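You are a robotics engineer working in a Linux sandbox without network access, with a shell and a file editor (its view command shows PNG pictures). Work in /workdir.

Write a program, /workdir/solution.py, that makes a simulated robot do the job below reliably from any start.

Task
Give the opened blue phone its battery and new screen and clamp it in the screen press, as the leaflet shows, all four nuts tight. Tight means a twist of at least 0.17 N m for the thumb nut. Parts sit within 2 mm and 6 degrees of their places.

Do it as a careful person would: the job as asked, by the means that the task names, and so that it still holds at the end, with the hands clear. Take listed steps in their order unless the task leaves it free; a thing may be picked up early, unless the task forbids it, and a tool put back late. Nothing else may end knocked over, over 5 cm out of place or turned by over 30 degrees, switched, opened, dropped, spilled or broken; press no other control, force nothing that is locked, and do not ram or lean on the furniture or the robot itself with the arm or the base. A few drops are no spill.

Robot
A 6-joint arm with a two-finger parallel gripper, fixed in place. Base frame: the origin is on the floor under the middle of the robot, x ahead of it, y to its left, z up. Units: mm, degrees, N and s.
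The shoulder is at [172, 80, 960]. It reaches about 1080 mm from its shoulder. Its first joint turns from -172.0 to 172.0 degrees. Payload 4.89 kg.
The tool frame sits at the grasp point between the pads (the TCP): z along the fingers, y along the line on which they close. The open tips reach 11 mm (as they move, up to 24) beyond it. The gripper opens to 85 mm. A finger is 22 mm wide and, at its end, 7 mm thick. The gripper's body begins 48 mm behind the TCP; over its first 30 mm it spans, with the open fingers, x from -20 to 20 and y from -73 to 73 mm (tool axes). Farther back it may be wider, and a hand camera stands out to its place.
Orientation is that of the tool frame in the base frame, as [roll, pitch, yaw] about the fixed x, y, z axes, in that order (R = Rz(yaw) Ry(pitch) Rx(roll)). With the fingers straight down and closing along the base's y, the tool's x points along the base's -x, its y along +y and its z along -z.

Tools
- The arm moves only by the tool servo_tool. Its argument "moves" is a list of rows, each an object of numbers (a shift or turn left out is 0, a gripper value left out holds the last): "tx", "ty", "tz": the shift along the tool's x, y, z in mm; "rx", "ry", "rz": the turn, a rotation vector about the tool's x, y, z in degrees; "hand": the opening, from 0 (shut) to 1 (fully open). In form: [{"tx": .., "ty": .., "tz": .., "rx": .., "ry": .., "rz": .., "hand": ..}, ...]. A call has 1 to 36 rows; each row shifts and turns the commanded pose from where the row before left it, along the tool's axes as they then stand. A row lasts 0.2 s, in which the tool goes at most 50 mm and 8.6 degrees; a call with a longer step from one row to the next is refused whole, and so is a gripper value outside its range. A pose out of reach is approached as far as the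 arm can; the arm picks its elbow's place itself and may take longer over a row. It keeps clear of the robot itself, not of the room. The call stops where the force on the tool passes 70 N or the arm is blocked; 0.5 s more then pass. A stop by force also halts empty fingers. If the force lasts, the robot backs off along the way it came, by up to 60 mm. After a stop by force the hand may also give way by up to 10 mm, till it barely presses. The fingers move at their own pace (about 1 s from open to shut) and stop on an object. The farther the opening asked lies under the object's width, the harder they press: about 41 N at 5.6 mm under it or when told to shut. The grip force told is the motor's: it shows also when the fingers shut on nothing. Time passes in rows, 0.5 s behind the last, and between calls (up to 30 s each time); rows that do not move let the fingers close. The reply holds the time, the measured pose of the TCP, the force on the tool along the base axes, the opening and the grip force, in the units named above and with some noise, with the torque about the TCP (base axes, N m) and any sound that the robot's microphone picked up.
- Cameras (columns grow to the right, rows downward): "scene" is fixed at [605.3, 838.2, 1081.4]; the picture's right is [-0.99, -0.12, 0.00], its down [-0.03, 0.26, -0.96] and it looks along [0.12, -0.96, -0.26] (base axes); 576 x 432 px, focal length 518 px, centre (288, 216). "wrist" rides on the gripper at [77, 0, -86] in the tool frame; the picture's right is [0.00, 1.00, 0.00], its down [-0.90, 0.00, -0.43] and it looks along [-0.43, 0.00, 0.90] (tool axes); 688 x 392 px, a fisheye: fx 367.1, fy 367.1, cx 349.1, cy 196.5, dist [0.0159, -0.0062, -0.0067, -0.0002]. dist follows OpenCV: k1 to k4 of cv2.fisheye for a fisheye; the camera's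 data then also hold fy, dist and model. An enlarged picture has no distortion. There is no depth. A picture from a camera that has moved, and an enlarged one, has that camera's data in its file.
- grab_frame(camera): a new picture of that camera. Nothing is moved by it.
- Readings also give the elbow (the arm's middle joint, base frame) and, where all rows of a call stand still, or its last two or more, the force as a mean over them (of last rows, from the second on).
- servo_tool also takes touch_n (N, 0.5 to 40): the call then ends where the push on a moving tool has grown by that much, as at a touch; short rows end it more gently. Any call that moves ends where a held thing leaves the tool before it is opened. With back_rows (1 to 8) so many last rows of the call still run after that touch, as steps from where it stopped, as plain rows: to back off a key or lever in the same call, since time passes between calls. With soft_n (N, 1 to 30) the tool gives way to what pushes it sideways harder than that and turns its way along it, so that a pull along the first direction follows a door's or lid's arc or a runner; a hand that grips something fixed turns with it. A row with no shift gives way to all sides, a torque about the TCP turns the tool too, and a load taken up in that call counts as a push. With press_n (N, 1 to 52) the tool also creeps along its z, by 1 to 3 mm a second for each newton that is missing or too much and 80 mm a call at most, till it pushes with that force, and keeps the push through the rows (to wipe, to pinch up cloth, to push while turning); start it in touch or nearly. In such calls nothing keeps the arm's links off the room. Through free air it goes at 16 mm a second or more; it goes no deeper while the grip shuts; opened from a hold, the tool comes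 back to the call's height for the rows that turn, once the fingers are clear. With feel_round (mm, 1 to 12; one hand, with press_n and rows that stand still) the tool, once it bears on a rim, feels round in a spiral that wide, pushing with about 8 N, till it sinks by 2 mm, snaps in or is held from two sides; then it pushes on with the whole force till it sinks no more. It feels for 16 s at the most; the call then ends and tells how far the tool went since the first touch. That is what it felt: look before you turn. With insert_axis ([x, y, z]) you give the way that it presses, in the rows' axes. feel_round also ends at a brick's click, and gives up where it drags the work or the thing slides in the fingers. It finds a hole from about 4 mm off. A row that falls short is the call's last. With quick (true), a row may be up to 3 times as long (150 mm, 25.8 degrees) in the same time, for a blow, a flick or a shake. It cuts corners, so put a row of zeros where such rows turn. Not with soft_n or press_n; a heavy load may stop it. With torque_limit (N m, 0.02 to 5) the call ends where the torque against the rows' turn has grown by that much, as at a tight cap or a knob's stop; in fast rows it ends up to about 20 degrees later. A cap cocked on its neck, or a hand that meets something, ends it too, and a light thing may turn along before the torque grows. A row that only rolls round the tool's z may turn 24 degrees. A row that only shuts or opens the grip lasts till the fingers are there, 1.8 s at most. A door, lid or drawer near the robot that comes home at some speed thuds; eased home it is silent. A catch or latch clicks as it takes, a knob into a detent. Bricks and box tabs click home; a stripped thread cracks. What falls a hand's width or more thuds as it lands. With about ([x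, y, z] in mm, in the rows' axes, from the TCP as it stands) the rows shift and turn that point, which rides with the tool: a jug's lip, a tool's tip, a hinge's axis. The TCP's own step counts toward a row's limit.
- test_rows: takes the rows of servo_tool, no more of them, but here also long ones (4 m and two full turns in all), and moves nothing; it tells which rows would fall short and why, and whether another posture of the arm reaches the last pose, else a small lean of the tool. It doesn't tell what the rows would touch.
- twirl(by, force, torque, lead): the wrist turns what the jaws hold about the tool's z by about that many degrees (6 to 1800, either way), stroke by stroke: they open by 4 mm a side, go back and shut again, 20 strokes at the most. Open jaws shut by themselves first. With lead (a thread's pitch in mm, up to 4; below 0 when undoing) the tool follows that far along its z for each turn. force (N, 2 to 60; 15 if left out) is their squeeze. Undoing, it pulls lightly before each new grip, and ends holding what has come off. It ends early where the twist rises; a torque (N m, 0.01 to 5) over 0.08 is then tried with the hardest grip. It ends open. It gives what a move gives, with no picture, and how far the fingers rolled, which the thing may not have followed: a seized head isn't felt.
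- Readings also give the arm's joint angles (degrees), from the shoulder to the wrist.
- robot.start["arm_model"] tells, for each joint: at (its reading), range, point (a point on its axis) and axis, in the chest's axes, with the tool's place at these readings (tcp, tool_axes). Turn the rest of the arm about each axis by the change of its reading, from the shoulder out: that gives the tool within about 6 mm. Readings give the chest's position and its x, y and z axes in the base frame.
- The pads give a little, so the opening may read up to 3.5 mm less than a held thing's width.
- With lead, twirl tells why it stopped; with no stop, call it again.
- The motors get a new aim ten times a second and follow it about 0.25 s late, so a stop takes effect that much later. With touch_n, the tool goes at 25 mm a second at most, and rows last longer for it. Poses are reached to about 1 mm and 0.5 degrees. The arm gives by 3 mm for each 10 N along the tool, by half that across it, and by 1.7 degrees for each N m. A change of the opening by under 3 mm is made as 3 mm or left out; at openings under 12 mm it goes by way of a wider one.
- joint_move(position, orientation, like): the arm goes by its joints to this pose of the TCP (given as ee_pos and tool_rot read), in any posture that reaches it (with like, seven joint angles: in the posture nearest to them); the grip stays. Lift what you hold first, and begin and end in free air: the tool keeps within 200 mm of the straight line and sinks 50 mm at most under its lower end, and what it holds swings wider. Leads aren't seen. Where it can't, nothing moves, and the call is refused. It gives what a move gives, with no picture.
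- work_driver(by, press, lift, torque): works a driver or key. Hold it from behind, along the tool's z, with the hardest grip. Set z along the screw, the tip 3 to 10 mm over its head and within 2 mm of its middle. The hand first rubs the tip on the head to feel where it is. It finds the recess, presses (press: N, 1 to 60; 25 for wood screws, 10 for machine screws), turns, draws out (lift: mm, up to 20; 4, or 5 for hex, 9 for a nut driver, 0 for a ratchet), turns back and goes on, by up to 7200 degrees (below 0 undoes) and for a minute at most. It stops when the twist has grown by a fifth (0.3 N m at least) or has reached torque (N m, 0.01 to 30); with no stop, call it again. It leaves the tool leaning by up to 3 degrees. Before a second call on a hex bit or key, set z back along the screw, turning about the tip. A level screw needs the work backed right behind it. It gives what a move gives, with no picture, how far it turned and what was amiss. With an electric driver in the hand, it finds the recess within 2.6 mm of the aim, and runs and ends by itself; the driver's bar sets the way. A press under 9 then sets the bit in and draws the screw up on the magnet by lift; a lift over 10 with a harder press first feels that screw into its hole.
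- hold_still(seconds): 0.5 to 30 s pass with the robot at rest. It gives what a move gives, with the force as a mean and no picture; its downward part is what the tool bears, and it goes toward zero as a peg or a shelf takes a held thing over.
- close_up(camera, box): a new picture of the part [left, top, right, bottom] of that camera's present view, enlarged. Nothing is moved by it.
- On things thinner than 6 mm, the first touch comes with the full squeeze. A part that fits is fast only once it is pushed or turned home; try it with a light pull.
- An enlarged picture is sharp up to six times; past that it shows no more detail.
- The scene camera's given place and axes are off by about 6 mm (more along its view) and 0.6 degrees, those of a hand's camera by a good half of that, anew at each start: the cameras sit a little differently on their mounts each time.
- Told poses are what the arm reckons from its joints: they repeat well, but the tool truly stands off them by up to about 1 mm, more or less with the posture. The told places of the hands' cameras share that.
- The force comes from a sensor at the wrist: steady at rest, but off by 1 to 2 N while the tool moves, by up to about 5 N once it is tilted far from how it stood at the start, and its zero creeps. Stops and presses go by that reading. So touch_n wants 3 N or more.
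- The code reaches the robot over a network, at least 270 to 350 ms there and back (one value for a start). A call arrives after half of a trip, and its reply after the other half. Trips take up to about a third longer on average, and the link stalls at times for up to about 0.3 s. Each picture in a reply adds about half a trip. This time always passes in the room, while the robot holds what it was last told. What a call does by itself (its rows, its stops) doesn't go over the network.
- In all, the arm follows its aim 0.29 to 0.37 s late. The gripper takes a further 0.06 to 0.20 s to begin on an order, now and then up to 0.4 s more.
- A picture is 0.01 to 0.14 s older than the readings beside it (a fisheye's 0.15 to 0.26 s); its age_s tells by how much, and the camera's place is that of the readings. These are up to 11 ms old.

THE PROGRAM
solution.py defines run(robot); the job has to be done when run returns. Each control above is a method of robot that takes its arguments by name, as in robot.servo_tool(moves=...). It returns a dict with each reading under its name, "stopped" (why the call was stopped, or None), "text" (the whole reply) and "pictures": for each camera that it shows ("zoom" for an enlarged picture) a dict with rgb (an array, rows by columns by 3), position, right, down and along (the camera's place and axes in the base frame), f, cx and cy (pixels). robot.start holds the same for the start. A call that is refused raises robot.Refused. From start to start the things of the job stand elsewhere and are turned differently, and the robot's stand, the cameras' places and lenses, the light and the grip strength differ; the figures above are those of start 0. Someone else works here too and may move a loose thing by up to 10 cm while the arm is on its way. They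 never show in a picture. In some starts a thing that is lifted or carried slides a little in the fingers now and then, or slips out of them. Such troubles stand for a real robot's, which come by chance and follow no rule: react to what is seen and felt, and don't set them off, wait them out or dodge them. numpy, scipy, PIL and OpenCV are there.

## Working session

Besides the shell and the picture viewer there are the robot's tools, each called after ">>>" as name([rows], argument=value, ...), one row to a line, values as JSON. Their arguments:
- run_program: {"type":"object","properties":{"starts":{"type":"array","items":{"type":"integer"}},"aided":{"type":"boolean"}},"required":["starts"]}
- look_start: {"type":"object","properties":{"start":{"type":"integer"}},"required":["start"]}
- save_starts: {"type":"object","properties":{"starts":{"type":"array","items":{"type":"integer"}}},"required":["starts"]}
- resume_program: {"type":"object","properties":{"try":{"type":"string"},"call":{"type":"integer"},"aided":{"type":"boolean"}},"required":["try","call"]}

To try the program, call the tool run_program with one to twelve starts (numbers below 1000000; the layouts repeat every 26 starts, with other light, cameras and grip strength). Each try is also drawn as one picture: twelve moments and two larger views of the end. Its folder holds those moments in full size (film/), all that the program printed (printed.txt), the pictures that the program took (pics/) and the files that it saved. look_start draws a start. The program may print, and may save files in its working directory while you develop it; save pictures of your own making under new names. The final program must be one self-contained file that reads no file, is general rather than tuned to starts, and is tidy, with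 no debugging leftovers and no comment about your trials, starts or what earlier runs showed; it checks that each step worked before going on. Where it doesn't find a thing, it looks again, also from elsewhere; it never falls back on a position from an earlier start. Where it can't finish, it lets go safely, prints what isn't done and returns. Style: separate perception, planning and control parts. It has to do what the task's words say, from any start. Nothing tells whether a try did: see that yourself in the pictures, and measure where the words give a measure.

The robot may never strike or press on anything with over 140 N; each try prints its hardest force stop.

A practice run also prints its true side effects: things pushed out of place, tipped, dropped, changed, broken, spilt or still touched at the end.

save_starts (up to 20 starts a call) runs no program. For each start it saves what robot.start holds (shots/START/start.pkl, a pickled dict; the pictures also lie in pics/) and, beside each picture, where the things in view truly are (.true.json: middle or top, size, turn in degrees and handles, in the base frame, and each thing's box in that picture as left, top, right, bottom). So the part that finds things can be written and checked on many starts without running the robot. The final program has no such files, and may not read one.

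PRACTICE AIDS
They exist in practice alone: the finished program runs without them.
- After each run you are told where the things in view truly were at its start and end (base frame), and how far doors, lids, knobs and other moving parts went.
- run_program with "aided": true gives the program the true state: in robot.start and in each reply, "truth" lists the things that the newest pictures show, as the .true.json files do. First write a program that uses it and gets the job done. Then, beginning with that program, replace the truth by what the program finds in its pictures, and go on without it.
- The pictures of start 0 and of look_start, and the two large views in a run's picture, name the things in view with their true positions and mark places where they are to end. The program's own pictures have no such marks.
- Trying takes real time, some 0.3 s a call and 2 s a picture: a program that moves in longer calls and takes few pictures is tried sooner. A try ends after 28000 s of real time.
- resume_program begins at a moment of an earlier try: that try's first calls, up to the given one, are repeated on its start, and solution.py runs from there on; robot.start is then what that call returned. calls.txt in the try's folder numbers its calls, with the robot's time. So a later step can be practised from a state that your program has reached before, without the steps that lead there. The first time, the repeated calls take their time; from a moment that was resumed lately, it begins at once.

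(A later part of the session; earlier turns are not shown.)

```bash
cd /workdir; ls; wc -l src/* dev/*; cat build.sh; cat src/1_geometry.py src/2_catalogue.py
```

```text
__pycache__
build.sh
dev
pics
runs
shots
solution.py
src
start0
   150 src/1_geometry.py
   192 src/2_catalogue.py
   202 src/3_perception.py
   101 src/4_search.py
   290 src/5_planning.py
   138 src/6_control.py
   519 src/7_job.py
    29 dev/aided.py
   157 dev/arm.py
    59 dev/base.py
     3 dev/const0.py
    45 dev/debug.py
    16 dev/dettest.py
     8 dev/digest.py
     3 dev/ed.py
    48 dev/geo.py
    22 dev/lab.py
    24 dev/layouts.py
    40 dev/meas.py
    23 dev/plantest.py
    21 dev/resume.py
    11 dev/show.py
    26 dev/stocktest.py
    12 dev/tile.py
   134 dev/vis.py
    32 dev/x_nut.py
    19 dev/x_nut2.py
    17 dev/x_tight.py
  2341 total
#!/bin/bash
# usage: build.sh [extra dev files...]
cd /workdir; cat src/[0-9]*.py > solution.py
for f in "$@"; do cat dev/$f.py >> solution.py; done
python -m py_compile solution.py && wc -l solution.py
"""Give the opened phone its battery and screen and clamp it in the screen press.

Sections: geometry, catalogue (the shapes of the parts and of the hand), perception,
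planning, control, and the job itself.  Units are mm, degrees and N.
"""
import itertools
import math
from collections import Counter
from contextlib import suppress
from dataclasses import dataclass, replace
from functools import cached_property

import cv2
import numpy as np
from scipy.ndimage import maximum_filter
from scipy.spatial.transform import Rotation

# ======================================================================================
# Geometry
# ======================================================================================

UP = np.array([0.0, 0.0, 1.0])
FINGERS_DOWN = np.diag([-1.0, 1.0, -1.0])


def turn(rotvec):
    return Rotation.from_rotvec(np.radians(rotvec)).as_matrix()


def turn_of(matrix):
    return np.degrees(Rotation.from_matrix(matrix).as_rotvec())


def wrap(angle, period=360.0):
    return (angle + period / 2) % period - period / 2


def heading(angle):
    return np.array([math.cos(math.radians(angle)), math.sin(math.radians(angle)), 0.0])


def length(vector):
    return float(np.linalg.norm(vector))


class Pose:
    """A rigid motion: `a @ b` chains two, and calling one maps points."""

    def __init__(self, p=(0, 0, 0), R=None):
        self.p = np.array(p, float)
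        self.R = np.eye(3) if R is None else np.array(R, float)

    @staticmethod
    def flat(x, y, z, yaw=0.0):
        return Pose((x, y, z), turn([0, 0, yaw]))

    def __matmul__(self, other):
        return Pose(self.p + self.R @ other.p, self.R @ other.R)

    def __call__(self, points):
        return np.asarray(points, float) @ self.R.T + self.p

    def inv(self):
        return Pose(-self.R.T @ self.p, self.R.T)

    def moved(self, shift):
        return Pose(self.p + shift, self.R)

    def raised(self, rise):
        return self.moved(UP * rise)

    def nudged(self, step):
        """The pose after a shift step[:3] and a turn step[3:] in its own axes."""
        return self @ Pose(step[:3], turn(step[3:6]))

    @property
    def yaw(self):
        return math.degrees(math.atan2(self.R[1, 0], self.R[0, 0]))

    @property
    def tilt(self):
        return math.degrees(math.acos(min(1.0, abs(self.R[2, 2]))))


def hand_pose(p, spin, lean=(0, 0, 0)):
    """Fingers down, spun about the vertical, then leaned about the tool's own axes."""
    return Pose(p, turn([0, 0, spin]) @ FINGERS_DOWN @ turn(lean))


def spin_and_lean(pose):
    """The inverse of hand_pose."""
    down = pose.R.T @ -UP
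    axis = np.cross(down, UP)
    lean = axis * math.degrees(math.atan2(length(axis), down[2])) / max(length(axis), 1e-12)
    return Pose(R=pose.R @ turn(-lean) @ FINGERS_DOWN).yaw, lean


class Boxes:
    """A set of oriented boxes that stands for solid things."""

    def __init__(self, centres, axes, halves):
        self.centres, self.axes, self.halves = centres, axes, halves

    @staticmethod
    def of(*spans):
        """Each span is (x from, x to, y from, y to, z from, z to)."""
        s = np.array(spans, float).reshape(-1, 3, 2)
        return Boxes(s.mean(2), np.tile(np.eye(3), (len(s), 1, 1)), np.ptp(s, axis=2) / 2)

    def __add__(self, other):
        return Boxes(np.r_[self.centres, other.centres], np.r_[self.axes, other.axes],
                     np.r_[self.halves, other.halves])

    def at(self, pose):
        return Boxes(pose(self.centres), pose.R @ self.axes, self.halves)

    def grown(self, margin):
        return Boxes(self.centres, self.axes, self.halves + margin)

    def corners(self):
        signs = np.array(list(itertools.product((-1, 1), repeat=3)))
        offsets = np.einsum("nij,nkj->nki", self.axes, self.halves[:, None] * signs)
        return (self.centres[:, None] + offsets).reshape(-1, 3)

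    def gap(self, other, enough=20.0):
        """The least clearance between the two sets (separating axes); negative if they overlap."""
        apart = other.centres[None] - self.centres[:, None]
        radii = [np.linalg.norm(boxes.halves, axis=1) for boxes in (self, other)]
        i, j = np.nonzero(np.linalg.norm(apart, axis=2) < radii[0][:, None] + radii[1] + enough)
        if not len(i):
            return enough
        a, b = self.axes[i].transpose(0, 2, 1), other.axes[j].transpose(0, 2, 1)
        axes = np.concatenate([a, b, np.cross(a[:, :, None], b[:, None]).reshape(-1, 9, 3)], 1)
        size = np.linalg.norm(axes, axis=2)
        gaps = (np.abs(axes @ apart[i, j][..., None]) - np.abs(axes @ self.axes[i]) @ self.halves[i][..., None]
                - np.abs(axes @ other.axes[j]) @ other.halves[j][..., None])[..., 0]
        return min(enough, float(np.where(size > 1e-3, gaps / (size + 1e-12), -np.inf).max(1).min()))

    def hide(self, points, eye):
        """Which of the points have a box between them and the eye."""
        rays = eye - points
        start = np.einsum("pnj,nji->pni", points[:, None] - self.centres, self.axes)
        slope = np.einsum("pj,nji->pni", rays, self.axes) + 1e-12
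        near, far = (-self.halves - start) / slope, (self.halves - start) / slope
        enter = np.maximum(np.minimum(near, far).max(2), 1.0 / np.linalg.norm(rays, axis=1)[:, None])
        return (enter < np.minimum(np.maximum(near, far).min(2), 1.0)).any(1)


NOTHING = Boxes.of()


# ======================================================================================
# Catalogue.  A part's frame lies in its top face; y runs along it, away from the port end.
# ======================================================================================

# An edge is a row of samples: x, y, z, direction (3), half length, role.
CREST, MARK = 0, 1


def line(a, b, z, role=MARK):
    a, b = np.array([*a, z], float), np.array([*b, z], float)
    return segment(a, b, role)


def segment(a, b, role=MARK):
    a, b = np.array(a, float), np.array(b, float)
    n = max(2, int(length(b - a) / 2))
    points = a + (b - a) * (np.arange(n)[:, None] + 0.5) / n
    return np.c_[points, np.tile([*(b - a) / length(b - a), length(b - a) / n / 2, role], (n, 1))]


def rect(x0, x1, y0, y1, z, corner=1.0):
    """The four sides, anticlockwise, without their rounded corners."""
    k = corner
    return np.vstack([line((x0 + k, y0), (x1 - k, y0), z), line((x1, y0 + k), (x1, y1 - k), z),
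                      line((x1 - k, y1), (x0 + k, y1), z), line((x0, y1 - k), (x0, y0 + k), z)])


def ring(radius, z, centre=(0, 0), n=16):
    t = np.arange(n) * 2 * np.pi / n
    return np.c_[centre[0] + radius * np.cos(t), centre[1] + radius * np.sin(t), np.full(n, z),
                 -np.sin(t), np.cos(t), np.tile([0, radius / 12, MARK], (n, 1))]


def rounded(half_x, half_y, z, radius):
    """The outline of a slab, anticlockwise."""
    sides = rect(-half_x, half_x, -half_y, half_y, z, radius + 0.5)
    arcs = ring(radius, z, n=16)[np.arange(16) % 4 > 0]
    arcs[:, :2] += np.sign(arcs[:, :2]) * [half_x - radius, half_y - radius]
    return np.vstack([sides, arcs]) if radius > 2 else sides


def walled(outline, depth):
    """The crest and the foot of the wall under an anticlockwise outline."""
    crest, foot = outline.copy(), outline.copy()
    crest[:, 7] = CREST
    foot[:, 2] = -depth
    return np.vstack([crest, foot])


def area(x0, x1, y0, y1, nx=3, ny=4):
    return np.array([(x, y, 0.0) for x in np.linspace(x0, x1, nx) for y in np.linspace(y0, y1, ny)])


# A colour is a range each of log(red / green), log(blue / green) and log brightness against the mat's.
RED = (0.5, 2), (-0.4, 0.1), (-2, 1)
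GREEN = (-0.7, -0.22), (-0.6, -0.2), (-2, 1)
BLUE = (-0.7, -0.2), (0.2, 0.6), (-2, 1)
YELLOW = (0.02, 0.4), (-1.4, -0.45), (-2, 1)
ORANGE = (0.15, 0.6), (-1, -0.2), (-2, 1)
DARK = (-0.08, 0.08), (-0.08, 0.08), (-2, -0.45)
GREY = (-0.08, 0.08), (-0.07, 0.1), (-2, 2)
LIGHT = (-0.08, 0.08), (-0.05, 0.1), (-0.3, 2)
MAT_TINT = 0.04, -0.15


@dataclass(eq=False)
class Kind:
    name: str
    solid: Boxes
    edges: np.ndarray
    patches: list            # pairs of a colour and points that have it
    height: float
    width: float = 0.0       # between the fingers
    bite: float = 0.0        # how far the fingertips go below the top face
    period: float = 360.0    # it looks the same after this turn; 0 for a round thing
    clarity: float = 0.9     # the share of its edges that a good picture shows
    perch: float = 0.0       # how high above the mat it is laid out
    soft: bool = False       # it gives in the fingers

    @property
    def thin(self):
        return self.height < 5

    def squeezed(self, opening):
        """Its shape between fingers at this opening."""
        scale = np.r_[min(1.0, (opening - 0.4) / self.width), np.ones(7)]
        return replace(self, edges=self.edges * scale) if self.soft else self


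def slab(name, half_x, half_y, height, bevel, corner, patches, marks=(), **rest):
    outline = walled(rounded(half_x, half_y, -bevel, corner), height - bevel)
    return Kind(name, Boxes.of((-half_x, half_x, -half_y, half_y, -height, 0)),
                np.vstack([outline, *marks]), patches, height, 2 * half_x, **rest)


STUDS = [(45, 32), (-45, -32), (-45, 32), (45, -32)]
PINS = [(x, y) for x in (-18, 18) for y in (-69.6, 69.6)]
STUD_TOP, PIN_TOP = 53.0, 12.0

BASE = slab("press base", 62, 92, 14, 0.5, 6,
            [(DARK, area(-55, 55, -80, 80, 2, 6)), (YELLOW, area(-30, 30, -85, -85, 6, 1))],
            [rect(-35.1, 35.1, -90, -80, 0), *(ring(2.1, STUD_TOP, c) for c in STUDS),
             *(ring(2.0, PIN_TOP, c) for c in PINS)])
BASE.solid += Boxes.of(*((x - 2.6, x + 2.6, y - 2.6, y + 2.6, 0, top - 0.5)
                         for posts, top in ((STUDS, STUD_TOP), (PINS, PIN_TOP)) for x, y in posts))

STOP = Kind("end stop",
            Boxes.of((-8, 5.5, -35, 35, -30, 0), (-8, 8, -35, 35, -30, -2.6),
                     (8, 17.1, -35, -30, -30, 0), (8, 17.1, 30, 35, -30, 0)),
            np.vstack([walled(np.vstack([line((-8, 34), (-8, -34), 0), line((-7, -35), (16, -35), 0),
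                                         line((16, 35), (-7, 35), 0), line((8, -28), (8, 28), -2.6),
                                         line((17.1, -34.5), (17.1, -31.5), 0),
                                         line((17.1, 31.5), (17.1, 34.5), 0)]), 30),
                       ring(3.6, 0, (0, 18)), ring(3.6, 0, (0, -18))]),
            [(RED, area(-3, 3, -30, 30, 2, 4))], height=30, width=16, bite=16)
THICK_PAD = slab("thick pad", 29, 61, 8, 0.5, 5, [(DARK, area(-22, 22, -54, 54))], bite=6, period=180, soft=True)
TOP_PAD = slab("top pad", 29, 61, 8, 0.5, 5, [(GREEN, area(-22, 22, -54, 54))], bite=6, period=180, soft=True)
PLATE = slab("press plate", 29, 61, 8, 0.7, 6, [(LIGHT, area(-22, 22, -54, 54))], bite=6, period=180)
PHONE = slab("opened phone", 29, 61, 8, 0.3, 4, [(BLUE, area(-10, 10, -34, 14)), (GREEN, area(7, 18, 33, 38, 2, 2))],
             [rect(-24, 24, 27, 55, -1.45), rect(-20.3, 0, 29.7, 45.3, -1.45),
              rect(-22, 22, -56.7, -47.6, -1.45), ring(4.3, -1.45, (15, 48))], bite=6, clarity=0.82)
PHONE.solid = Boxes.of((-29, 29, -61, 61, -8, -1.5))
BATTERY = slab("flat battery", 18, 33, 4, 0.2, 1.5,
               [(LIGHT, area(-12, 12, -27, 16)), (ORANGE, area(-11, 11, 27.5, 27.5, 4, 1))],
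               [rect(-17, 17, 23, 32, 0)], bite=2.8, perch=12, clarity=0.85)
SCREEN = slab("new screen", 27, 59, 2.5, 0.2, 3,
              [(LIGHT, area(-18, 18, -52, 52, 2, 2)), (GREY, area(-16, 16, -34, 36))],
              [rect(-23.6, 23.6, -42.8, 45, 0), rect(-6.1, 6.1, 50.6, 52.4, 0, 0.5)[[0, 1, 2, 3, 4]]],
              bite=2.0, perch=12)
BAR = slab("clamp bar", 8, 56, 10, 0.5, 1.5, [(YELLOW, area(-2, 2, -34, 34, 2, 5))],
           [ring(3.8, 0, (0, 45)), ring(3.8, 0, (0, -45))], bite=8, period=180)
NUT = Kind("thumb nut",
           sum((Boxes.of((-11.1, 11.1, -4.6, 4.6, -14, 0)).at(Pose.flat(0, 0, 0, a)) for a in (0, 45, 90, 135)), NOTHING),
           np.vstack([walled(ring(12, -0.3, n=36), 14), ring(4, 0)]), [(YELLOW, ring(8, 0, n=8)[:, :3])],
           height=14, width=24, bite=10, period=0, clarity=0.75)


@dataclass
class Step:
    """One entry of the leaflet: a part and its seat in the frame of the base, or of the phone."""
    kind: Kind
    seat: Pose
    lead_in: float          # how far above the seat it first meets what guides it
    ledge: float = None     # for a seat in the phone: the height of the face on which the fingertips would land


LEAFLET = [
    Step(STOP, Pose.flat(0, -69.6, 30, 90), PIN_TOP),
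    Step(STOP, Pose.flat(0, 69.6, 30, -90), PIN_TOP),
    Step(THICK_PAD, Pose.flat(0, 0, 8), 30),
    Step(PHONE, Pose.flat(0, 0, 16), 22),
    Step(BATTERY, Pose.flat(0, -10, -2), 4.5, ledge=-1.5),
    Step(SCREEN, Pose.flat(0, 0, 1), 15.5, ledge=0.0),
    Step(TOP_PAD, Pose.flat(0, 0, 25), 13),
    Step(PLATE, Pose.flat(0, 0, 33), 5),
    Step(BAR, Pose.flat(0, 32, 43, 90), 20),
    Step(BAR, Pose.flat(0, -32, 43, 90), 20),
    *(Step(NUT, Pose.flat(x, y, 57), 10) for x, y in STUDS),
]
THREAD_PITCH = 1.0
THREAD_START = 6.2      # how far above its seat a nut meets the thread
FREE_RUN = 5.75         # how far it runs down before the nuts begin to clamp
NUT_TORQUE = 0.21       # N m; with a margin over the 0.17 that is asked

FULL_OPENING = 85.0
CAMERA_BODY = Boxes.of((60, 101, -15, 15, -122, -84))


def tip_reach(opening):
    """How far the fingertips stand beyond the TCP."""
    return float(np.interp(opening, (0, 16.3, 24.3, 36.5, 46.4, 58.5, 70.3, 85),
                           (23.7, 24.2, 23.7, 23.0, 21.4, 19.1, 16.2, 11.0)))


def hand_solid(opening):
    """The gripper without its camera, in the tool frame."""
    tip, y = tip_reach(opening), opening / 2
    finger = [(-11, 11, y, y + 7.5, tip - 38, tip), (-8, 8, y + 7.5, y + 12, tip - 38, tip - 6.5),
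              (-8, 8, y + 12, y + 14.5, tip - 38, tip - 10),
              (-19, 19, y - 1, y + 34, tip - 55, tip - 37), (-19, 19, y / 2, 73, -92, tip - 55)]
    mirrored = [(x0, x1, -y1, -y0, z0, z1) for x0, x1, y0, y1, z0, z1 in finger]
    return Boxes.of(*finger, *mirrored, (-16, 16, -22, 22, -106, -50), (-56, 40, -42, 42, -200, -88))


def finger_edges(opening):
    """The edges of the pads' inner faces, in the tool frame."""
    tip = tip_reach(opening)
    return np.vstack([segment((x0, y, tip - z0), (x1, y, tip - z1))
                      for y in (-opening / 2, opening / 2)
                      for x0, z0, x1, z1 in ((-7, 0, 7, 0), (11, 5, 11, 24), (-11, 5, -11, 24))])
```

```bash
cd /workdir; cat src/3_perception.py src/4_search.py
```

```text
# ======================================================================================
# Perception
# ======================================================================================

DIRECTIONS = 12
LYING = np.array([3, 3, 1.5, 0, 0, 3.0])   # how free a part is that lies flat: shifts, then turns


def tint_of(log):
    return log @ np.float32([[1, 0, 1 / 3], [-1, -1, 1 / 3], [0, 1, 1 / 3]])


class View:
    """A picture of the wrist camera, with the hand's pose and opening when it was taken."""

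    def __init__(self, picture, tool, opening, mount):
        self.rgb = np.ascontiguousarray(picture["rgb"])
        self.log = cv2.GaussianBlur(np.log(self.rgb.astype(np.float32) + 20), (0, 0), 0.8)
        self.f, self.dist = picture["f"], picture.get("dist")
        self.centre = np.array([picture["cx"], picture["cy"]])
        self.tool, self.opening, self.mount = tool, opening, mount

    @property
    def camera(self):
        return self.tool @ self.mount

    def pixels(self, points):
        """Where points in the camera's own frame appear."""
        radius = np.hypot(points[..., 0], points[..., 1]) + 1e-9
        if self.dist is None:
            scale = 1 / np.maximum(points[..., 2], 1e-3)
        else:
            angle = np.arctan2(radius, points[..., 2])
            scale = angle * np.polyval([*self.dist[::-1], 1], angle * angle) / radius
        return self.centre + self.f * points[..., :2] * scale[..., None] - 0.5

    def project(self, points):
        return self.pixels(self.camera.inv()(points))

    def contains(self, uv):
        return ((uv > 2) & (uv < np.array(self.rgb.shape[1::-1]) - 3)).all(-1)

    def sample(self, uv, blur=0.0):
        uv = uv.astype(np.float32)
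        log = cv2.GaussianBlur(self.log, (0, 0), blur) if blur > 1 else self.log
        return cv2.remap(log, uv[..., 0], uv[..., 1], cv2.INTER_LINEAR, borderMode=cv2.BORDER_REPLICATE)

    @cached_property
    def cast(self):
        """What the light and the camera add to every tint, judged by the mat."""
        tints = tint_of(self.log[::4, ::4]).reshape(-1, 3)
        level = np.percentile(tints[:, 2], 85)
        on_mat = (np.abs(tints - [*MAT_TINT, level]) < [0.14, 0.13, 0.3]).all(1)
        return np.r_[np.median(tints[on_mat, :2], 0) - MAT_TINT if on_mat.mean() > 0.05 else (0, 0), level]

    def likeness(self, log, colour):
        """How well samples of this picture have the colour (0 to 1)."""
        tints = tint_of(log) - self.cast.astype(np.float32)
        low, high = np.array(colour, np.float32).T
        return np.exp(-(((tints - np.clip(tints, low, high)) / np.float32([0.07, 0.07, 0.15])) ** 2).sum(-1))

    def shows(self, points, others):
        """Which points are in the picture and hidden neither by the hand nor by the others."""
        screens = (hand_solid(self.opening).at(self.tool) + others).grown([0.7, 0.7, 0])
        return self.contains(self.project(points)) & ~screens.hide(points, self.camera.p)


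def visible_edges(view, kind, pose, others):
    edges = kind.edges
    eye = pose.inv()(view.camera.p)
    rays = eye - edges[:, :3]
    wall_shown = (np.cross(edges[:, 3:6], UP) * rays).sum(1) / rays[:, 2]
    sliver = (edges[:, 7] == CREST) & (wall_shown > 0) & (wall_shown < 0.12)
    behind = kind.solid.grown([-0.15, -0.15, -0.8]).hide(edges[:, :3], eye)
    return edges[~sliver & ~behind & view.shows(pose(edges[:, :3]), others)]


def in_picture(view, edges, pose):
    """The pixels, half-length vectors and normals of edges whose frame has this pose in the camera's."""
    uv = view.pixels(pose(edges[:, :3]))
    along = view.pixels(pose(edges[:, :3] + edges[:, 3:6] * edges[:, 6:7])) - uv
    return uv, along, along[:, ::-1] * [-1, 1] / np.linalg.norm(along, axis=1)[:, None]


def edge_maps(log):
    """For each direction of the normal, how clearly an edge runs through each pixel (0 to 1)."""
    gx, gy = (cv2.Sobel(log, cv2.CV_32F, *order, scale=0.25) for order in ((1, 0), (0, 1)))
    xx, xy, yy = (gx * gx).sum(2), (gx * gy).sum(2), (gy * gy).sum(2)
    angles = np.arange(DIRECTIONS) * np.pi / DIRECTIONS
    across = np.sqrt(np.abs([math.cos(a) ** 2 * xx + math.sin(2 * a) * xy + math.sin(a) ** 2 * yy for a in angles]))
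    strength = np.maximum(across - 1.2 * np.roll(across, DIRECTIONS // 2, 0), 0)
    return strength / (strength + 0.1)


def direction_of(normals):
    return np.rint(np.arctan2(normals[..., 1], normals[..., 0]) * DIRECTIONS / np.pi).astype(int) % DIRECTIONS


def sweep(view, edges, pose, spans, steps=8):
    """The pose on a grid within the spans (shifts, then turns) whose edges suit the picture best."""
    local = view.camera.inv() @ pose
    uv, _, normals = in_picture(view, edges, local)
    free = np.nonzero(spans)[0]
    flow = np.array([(view.pixels(local.nudged(np.eye(6)[k] * 0.1)(edges[:, :3])) - uv) * 10 for k in free])
    grid = np.array(list(itertools.product(np.linspace(-1, 1, 2 * steps + 1), repeat=len(free))))
    stride = max(np.linalg.norm(f, axis=1).mean() * spans[k] for f, k in zip(flow, free)) / steps
    scale = min(1.0, 1.2 / stride)
    maps = edge_maps(cv2.resize(view.log, None, fx=scale, fy=scale, interpolation=cv2.INTER_AREA))
    moved = uv + np.tensordot(grid * spans[free], flow, 1)
    at = np.clip(((moved + 0.5) * scale).astype(int), 0, np.array(maps.shape[:0:-1]) - 1)
    scores = maps[direction_of(normals), at[..., 1], at[..., 0]].mean(1) - 0.01 * (grid ** 2).sum(1)
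    step = np.zeros(6)
    step[free] = grid[scores.argmax()] * spans[free]
    return pose.nudged(step)


def match_edges(view, edges, pose, reach_mm):
    """For each sample the best picture edge within reach: its pixel, normal, clearness and px per mm."""
    uv, along, normals = in_picture(view, edges, pose)
    per_mm = view.f / np.linalg.norm(pose(edges[:, :3]), axis=1)
    reach = np.maximum(reach_mm * per_mm, 2.0)
    offsets = np.arange(-int(reach.max()) - 3, int(reach.max()) + 4)
    across = uv[:, None] + offsets[:, None] * normals[:, None]
    profile = np.mean([view.sample(across + k * along[:, None]) for k in (-1, -0.5, 0, 0.5, 1)], 0)
    slope = np.linalg.norm(profile[:, 2:] - profile[:, :-2], axis=2)
    before, here, after, offsets = slope[:, :-2], slope[:, 1:-1], slope[:, 2:], offsets[2:-2]
    merit = (here >= before) * (here > after) * here / (here + 0.15) * np.exp(-1.4 * (offsets / reach[:, None]) ** 2)
    best = np.arange(len(uv)), merit.argmax(1)
    bend = np.minimum((before - 2 * here + after)[best], -1e-6)
    offset = offsets[best[1]] + np.clip(0.5 * (before - after)[best] / bend, -0.5, 0.5)
    clearness = (merit[best] > 0) * here[best] ** 2 / (here[best] ** 2 + 0.06 ** 2)
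    return uv + offset[:, None] * normals, normals, clearness, per_mm


def register(sightings, place, sigma, reaches):
    """Fit numbers x, with prior spread sigma, so that the model edges fall on the pictures' edges.

    A sighting is a view with edges; place(x) gives each one's pose in its camera's frame.
    Returns x and the share of the edges that were found in place.
    """
    free, x = np.nonzero(sigma)[0], np.zeros(len(sigma))
    for reach in reaches:
        matches = [match_edges(view, edges, pose, reach) for (view, edges), pose in zip(sightings, place(x))]
        clearness, per_mm = (np.concatenate([m[k] for m in matches]) for k in (2, 3))

        def misses(values):
            return np.concatenate([((view.pixels(pose(edges[:, :3])) - m[0]) * m[1]).sum(1)
                                   for (view, edges), pose, m in zip(sightings, place(values), matches)])

        first = miss = misses(x)
        jacobian = np.stack([(misses(x + np.eye(len(x))[k] * 0.01) - first) * 100 for k in free], 1)
        for _ in range(8):
            outlying = (miss / np.maximum(0.5 * reach * per_mm, 1.0)) ** 2
            weight = clearness / (1 + outlying) ** 2 / (1 + (0.6 * per_mm) ** 2)
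            step = -np.linalg.solve(jacobian.T @ (jacobian * weight[:, None]) + np.diag(sigma[free] ** -2.0),
                                    jacobian.T @ (weight * first) + x[free] / sigma[free] ** 2)
            miss = first + jacobian @ step
        x[free] += step
    return x, float((clearness * np.exp(-0.5 * (miss / np.maximum(0.35 * per_mm, 0.8)) ** 2)).mean())


def fit(view, kind, pose, others, sigma=LYING, spans=None):
    """The pose near the given one at which a part suits the picture, and how well it does (0 to 1)."""
    sigma = np.array(sigma, float) * [1, 1, 1, 1, 1, kind.period > 0]
    edges = visible_edges(view, kind, pose, others)
    if spans is not None and len(edges) >= 12:
        pose = sweep(view, edges, pose, np.array(spans, float) * (sigma > 0))
        edges = visible_edges(view, kind, pose, others)
    if len(edges) < 12:
        return pose, 0.0
    local = view.camera.inv() @ pose
    x, quality = register([(view, edges)], lambda x: [local.nudged(x)], sigma, (1.5, 1.0, 0.6, 0.6))
    return pose.nudged(x), quality


def rough_mount(views, base):
    """A first idea of the camera's mount and the base's pose: the shifts that reconcile views from several sides."""
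    places = []
    for view in views:
        pose = base
        for span in (16, 4):
            pose, _ = fit(view, BASE, pose, NOTHING, (5, 5, 5, 0, 0, 2), (span, span, span, 0, 0, 0))
        places.append(pose.p - base.p)
    system = np.vstack([np.c_[np.eye(3), -view.tool.R] for view in views] + [np.c_[np.zeros((3, 3)), np.eye(3) / 6]])
    x = np.linalg.lstsq(system, np.r_[np.ravel(places), 0, 0, 0], rcond=None)[0]
    return base.moved(x[:3]), views[0].mount.moved(x[3:])


def calibrate(base_views, finger_view, base, mount, height_sigma):
    """Fit the camera's mount and the pose of the base together."""
    for view in base_views:
        view.mount = mount
    seen = [(view, visible_edges(view, BASE, base, NOTHING)) for view in base_views]

    def place(x):
        to_camera = mount.nudged(x[6:]).inv()
        return [to_camera @ view.tool.inv() @ base.nudged(x) for view in base_views] + [to_camera]

    x, quality = register(seen + [(finger_view, finger_edges(finger_view.opening))], place,
                          np.array([5, 5, height_sigma, 0, 0, 3, 4, 4, 6, 0.5, 0.5, 0.5]), (2, 2, 1.5, 1, 0.6, 0.6))
    return base.nudged(x), mount.nudged(x[6:]), quality


class Overhead:
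    """A view redrawn as from straight above, for things whose top faces lie at one height."""

    CELL, STRIDE, BORDER = 2.0, 2, 60     # mm to a pixel; pixels between trial places; pixels of margin

    def __init__(self, view, z, others):
        self.view, self.z = view, z
        distance = view.camera.p[2] - z
        half = 4 * int(1.4 * distance / self.CELL / 4) + self.BORDER
        steps = np.arange(-half, half) * self.CELL
        self.points = np.dstack([*np.meshgrid(steps + view.camera.p[0], steps + view.camera.p[1]),
                                 np.full((2 * half, 2 * half), z)])
        uv = view.project(self.points)
        self.log = view.sample(uv, blur=0.4 * view.f * self.CELL / distance)
        coarse = view.contains(uv[2::4, 2::4])
        coarse[coarse] = view.shows(self.points[2::4, 2::4][coarse], others)
        self.unseen = maximum_filter(~coarse.repeat(4, 0).repeat(4, 1), 7)
        self.edges = self.in_bytes(np.array([cv2.dilate(m, np.ones((3, 3))) for m in edge_maps(self.log)]), 0.3)

    def in_bytes(self, maps, where_unseen):
        return (np.where(self.unseen, np.float32(where_unseen), maps) * 255).astype(np.uint8)

    def window(self, grid, dx=0, dy=0):
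        size, margin = len(grid), self.BORDER
        return grid[margin + dy:size - margin + dy:self.STRIDE, margin + dx:size - margin + dx:self.STRIDE]

    def mean_under(self, maps, points):
        """For each trial place, the mean of the maps, each read at one of the points about that place."""
        total = np.zeros(self.window(self.unseen).shape, np.uint16)
        for grid, (dx, dy) in zip(maps, np.rint(points[:, :2] / self.CELL).astype(int)):
            total += self.window(grid, dx, dy)
        return total / np.float32(255 * len(points))

    def candidates(self, kind, count):
        """The level poses at which the kind's outline and colours suit the picture best."""
        edges = kind.edges[np.abs(kind.edges[:, 2]) < 2.8]
        edges = edges[::1 + len(edges) // 80]
        colours = [self.in_bytes(self.view.likeness(self.log, colour), 0.5) for colour, _ in kind.patches]
        yaws, scores = np.arange(0, kind.period or 1, 5), []
        for yaw in yaws:
            R = turn([0, 0, yaw])
            normals = direction_of(np.cross(edges[:, 3:6] @ R.T, UP))
            tint = np.min([self.mean_under(itertools.repeat(grid), points @ R.T)
                           for grid, (_, points) in zip(colours, kind.patches)], 0)
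            scores.append(self.mean_under((self.edges[k] for k in normals), edges[:, :3] @ R.T) * (0.2 + 0.8 * tint))
        best, yaw = np.max(scores, 0), yaws[np.argmax(scores, 0)]
        rows, columns = np.nonzero((best == maximum_filter(best, 7)) & (best > 0.3))
        peaks = sorted(zip(rows, columns), key=lambda at: -best[at])[:count]
        return [Pose.flat(*self.window(self.points)[at], yaw[at]) for at in peaks]


def resemblance(view, kind, pose, quality, others):
    """How sure it is that a fit shows this kind: by its edges, its colours, and how much of it is in sight."""
    in_sight = view.shows(pose(kind.edges[kind.edges[:, 7] == CREST, :3]), others).mean()
    tints = []
    for colour, points in kind.patches:
        likeness = view.likeness(view.sample(view.project(pose(points))[None])[0], colour)
        tints.append(np.where(view.shows(pose(points), others), likeness, 0.5).mean())
    return quality / kind.clarity * (0.3 + 0.7 * min(tints)) * (0.3 + 0.7 * in_sight)


def sightings_of(view, kind, z, count, others, sigma=(3, 3, 0, 0, 0, 3)):
    """Pairs of a resemblance and a pose for things of this kind whose top faces lie at about this height."""
    for guess in Overhead(view, z, others).candidates(kind, count):
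        pose, quality = fit(view, kind, guess, others, sigma, (4, 4, 0, 0, 0, 5))
        yield resemblance(view, kind, pose, quality, others), pose


def search_closely(view, kind, heights, others):
    """Sightings in a near view of a part that may lie at any of the heights, and may lean on something."""
    free = (3, 3, 4, 6, 6, 3)
    level = sorted((s for z in heights for s in sightings_of(view, kind, z, 2, others, (3, 3, 4, 0, 0, 3))),
                   key=lambda sighting: -sighting[0])
    for score, pose in level[:6]:
        options = [(score + 0.06, pose)]
        for lean in itertools.product((-12, 0, 12), repeat=2):
            leaning, _ = fit(view, kind, pose.nudged((0, 0, 0, *lean, 0)), others, free, (4, 4, 6, 0, 0, 0))
            leaning, quality = fit(view, kind, leaning, others, free)
            options.append((resemblance(view, kind, leaning, quality, others), leaning))
        yield max(options, key=lambda option: option[0])


def share_a_place(kind, pose, other_kind, other_pose):
    """Whether two parts at these poses would be in each other's way."""
    pairs = (kind, pose), (other_kind, other_pose)
    columns = [k.solid.grown([0, 0, 50]).at(Pose.flat(*p.p, p.yaw)) for k, p in pairs]
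    heights_overlap = min(p.p[2] for _, p in pairs) - max(p.p[2] - k.height - k.perch for k, p in pairs) > 2.4
    return heights_overlap and columns[0].gap(columns[1], 1.0) < -4


def sort_out(sightings, wanted, fitted):
    """The best of the sightings (resemblance, kind, pose) that can all be true, as many as are wanted."""
    chosen = []
    for score, kind, pose in sorted(sightings, key=lambda sighting: -sighting[0]):
        if (sum(k is kind for _, k, _ in chosen) < wanted[kind]
                and not any(share_a_place(kind, pose, k, p) for _, k, p in chosen)
                and not any(thing.kind is kind and length(thing.pose.p - pose.p) < 12 for thing in fitted)):
            chosen.append((score, kind, pose))
    return chosen
```

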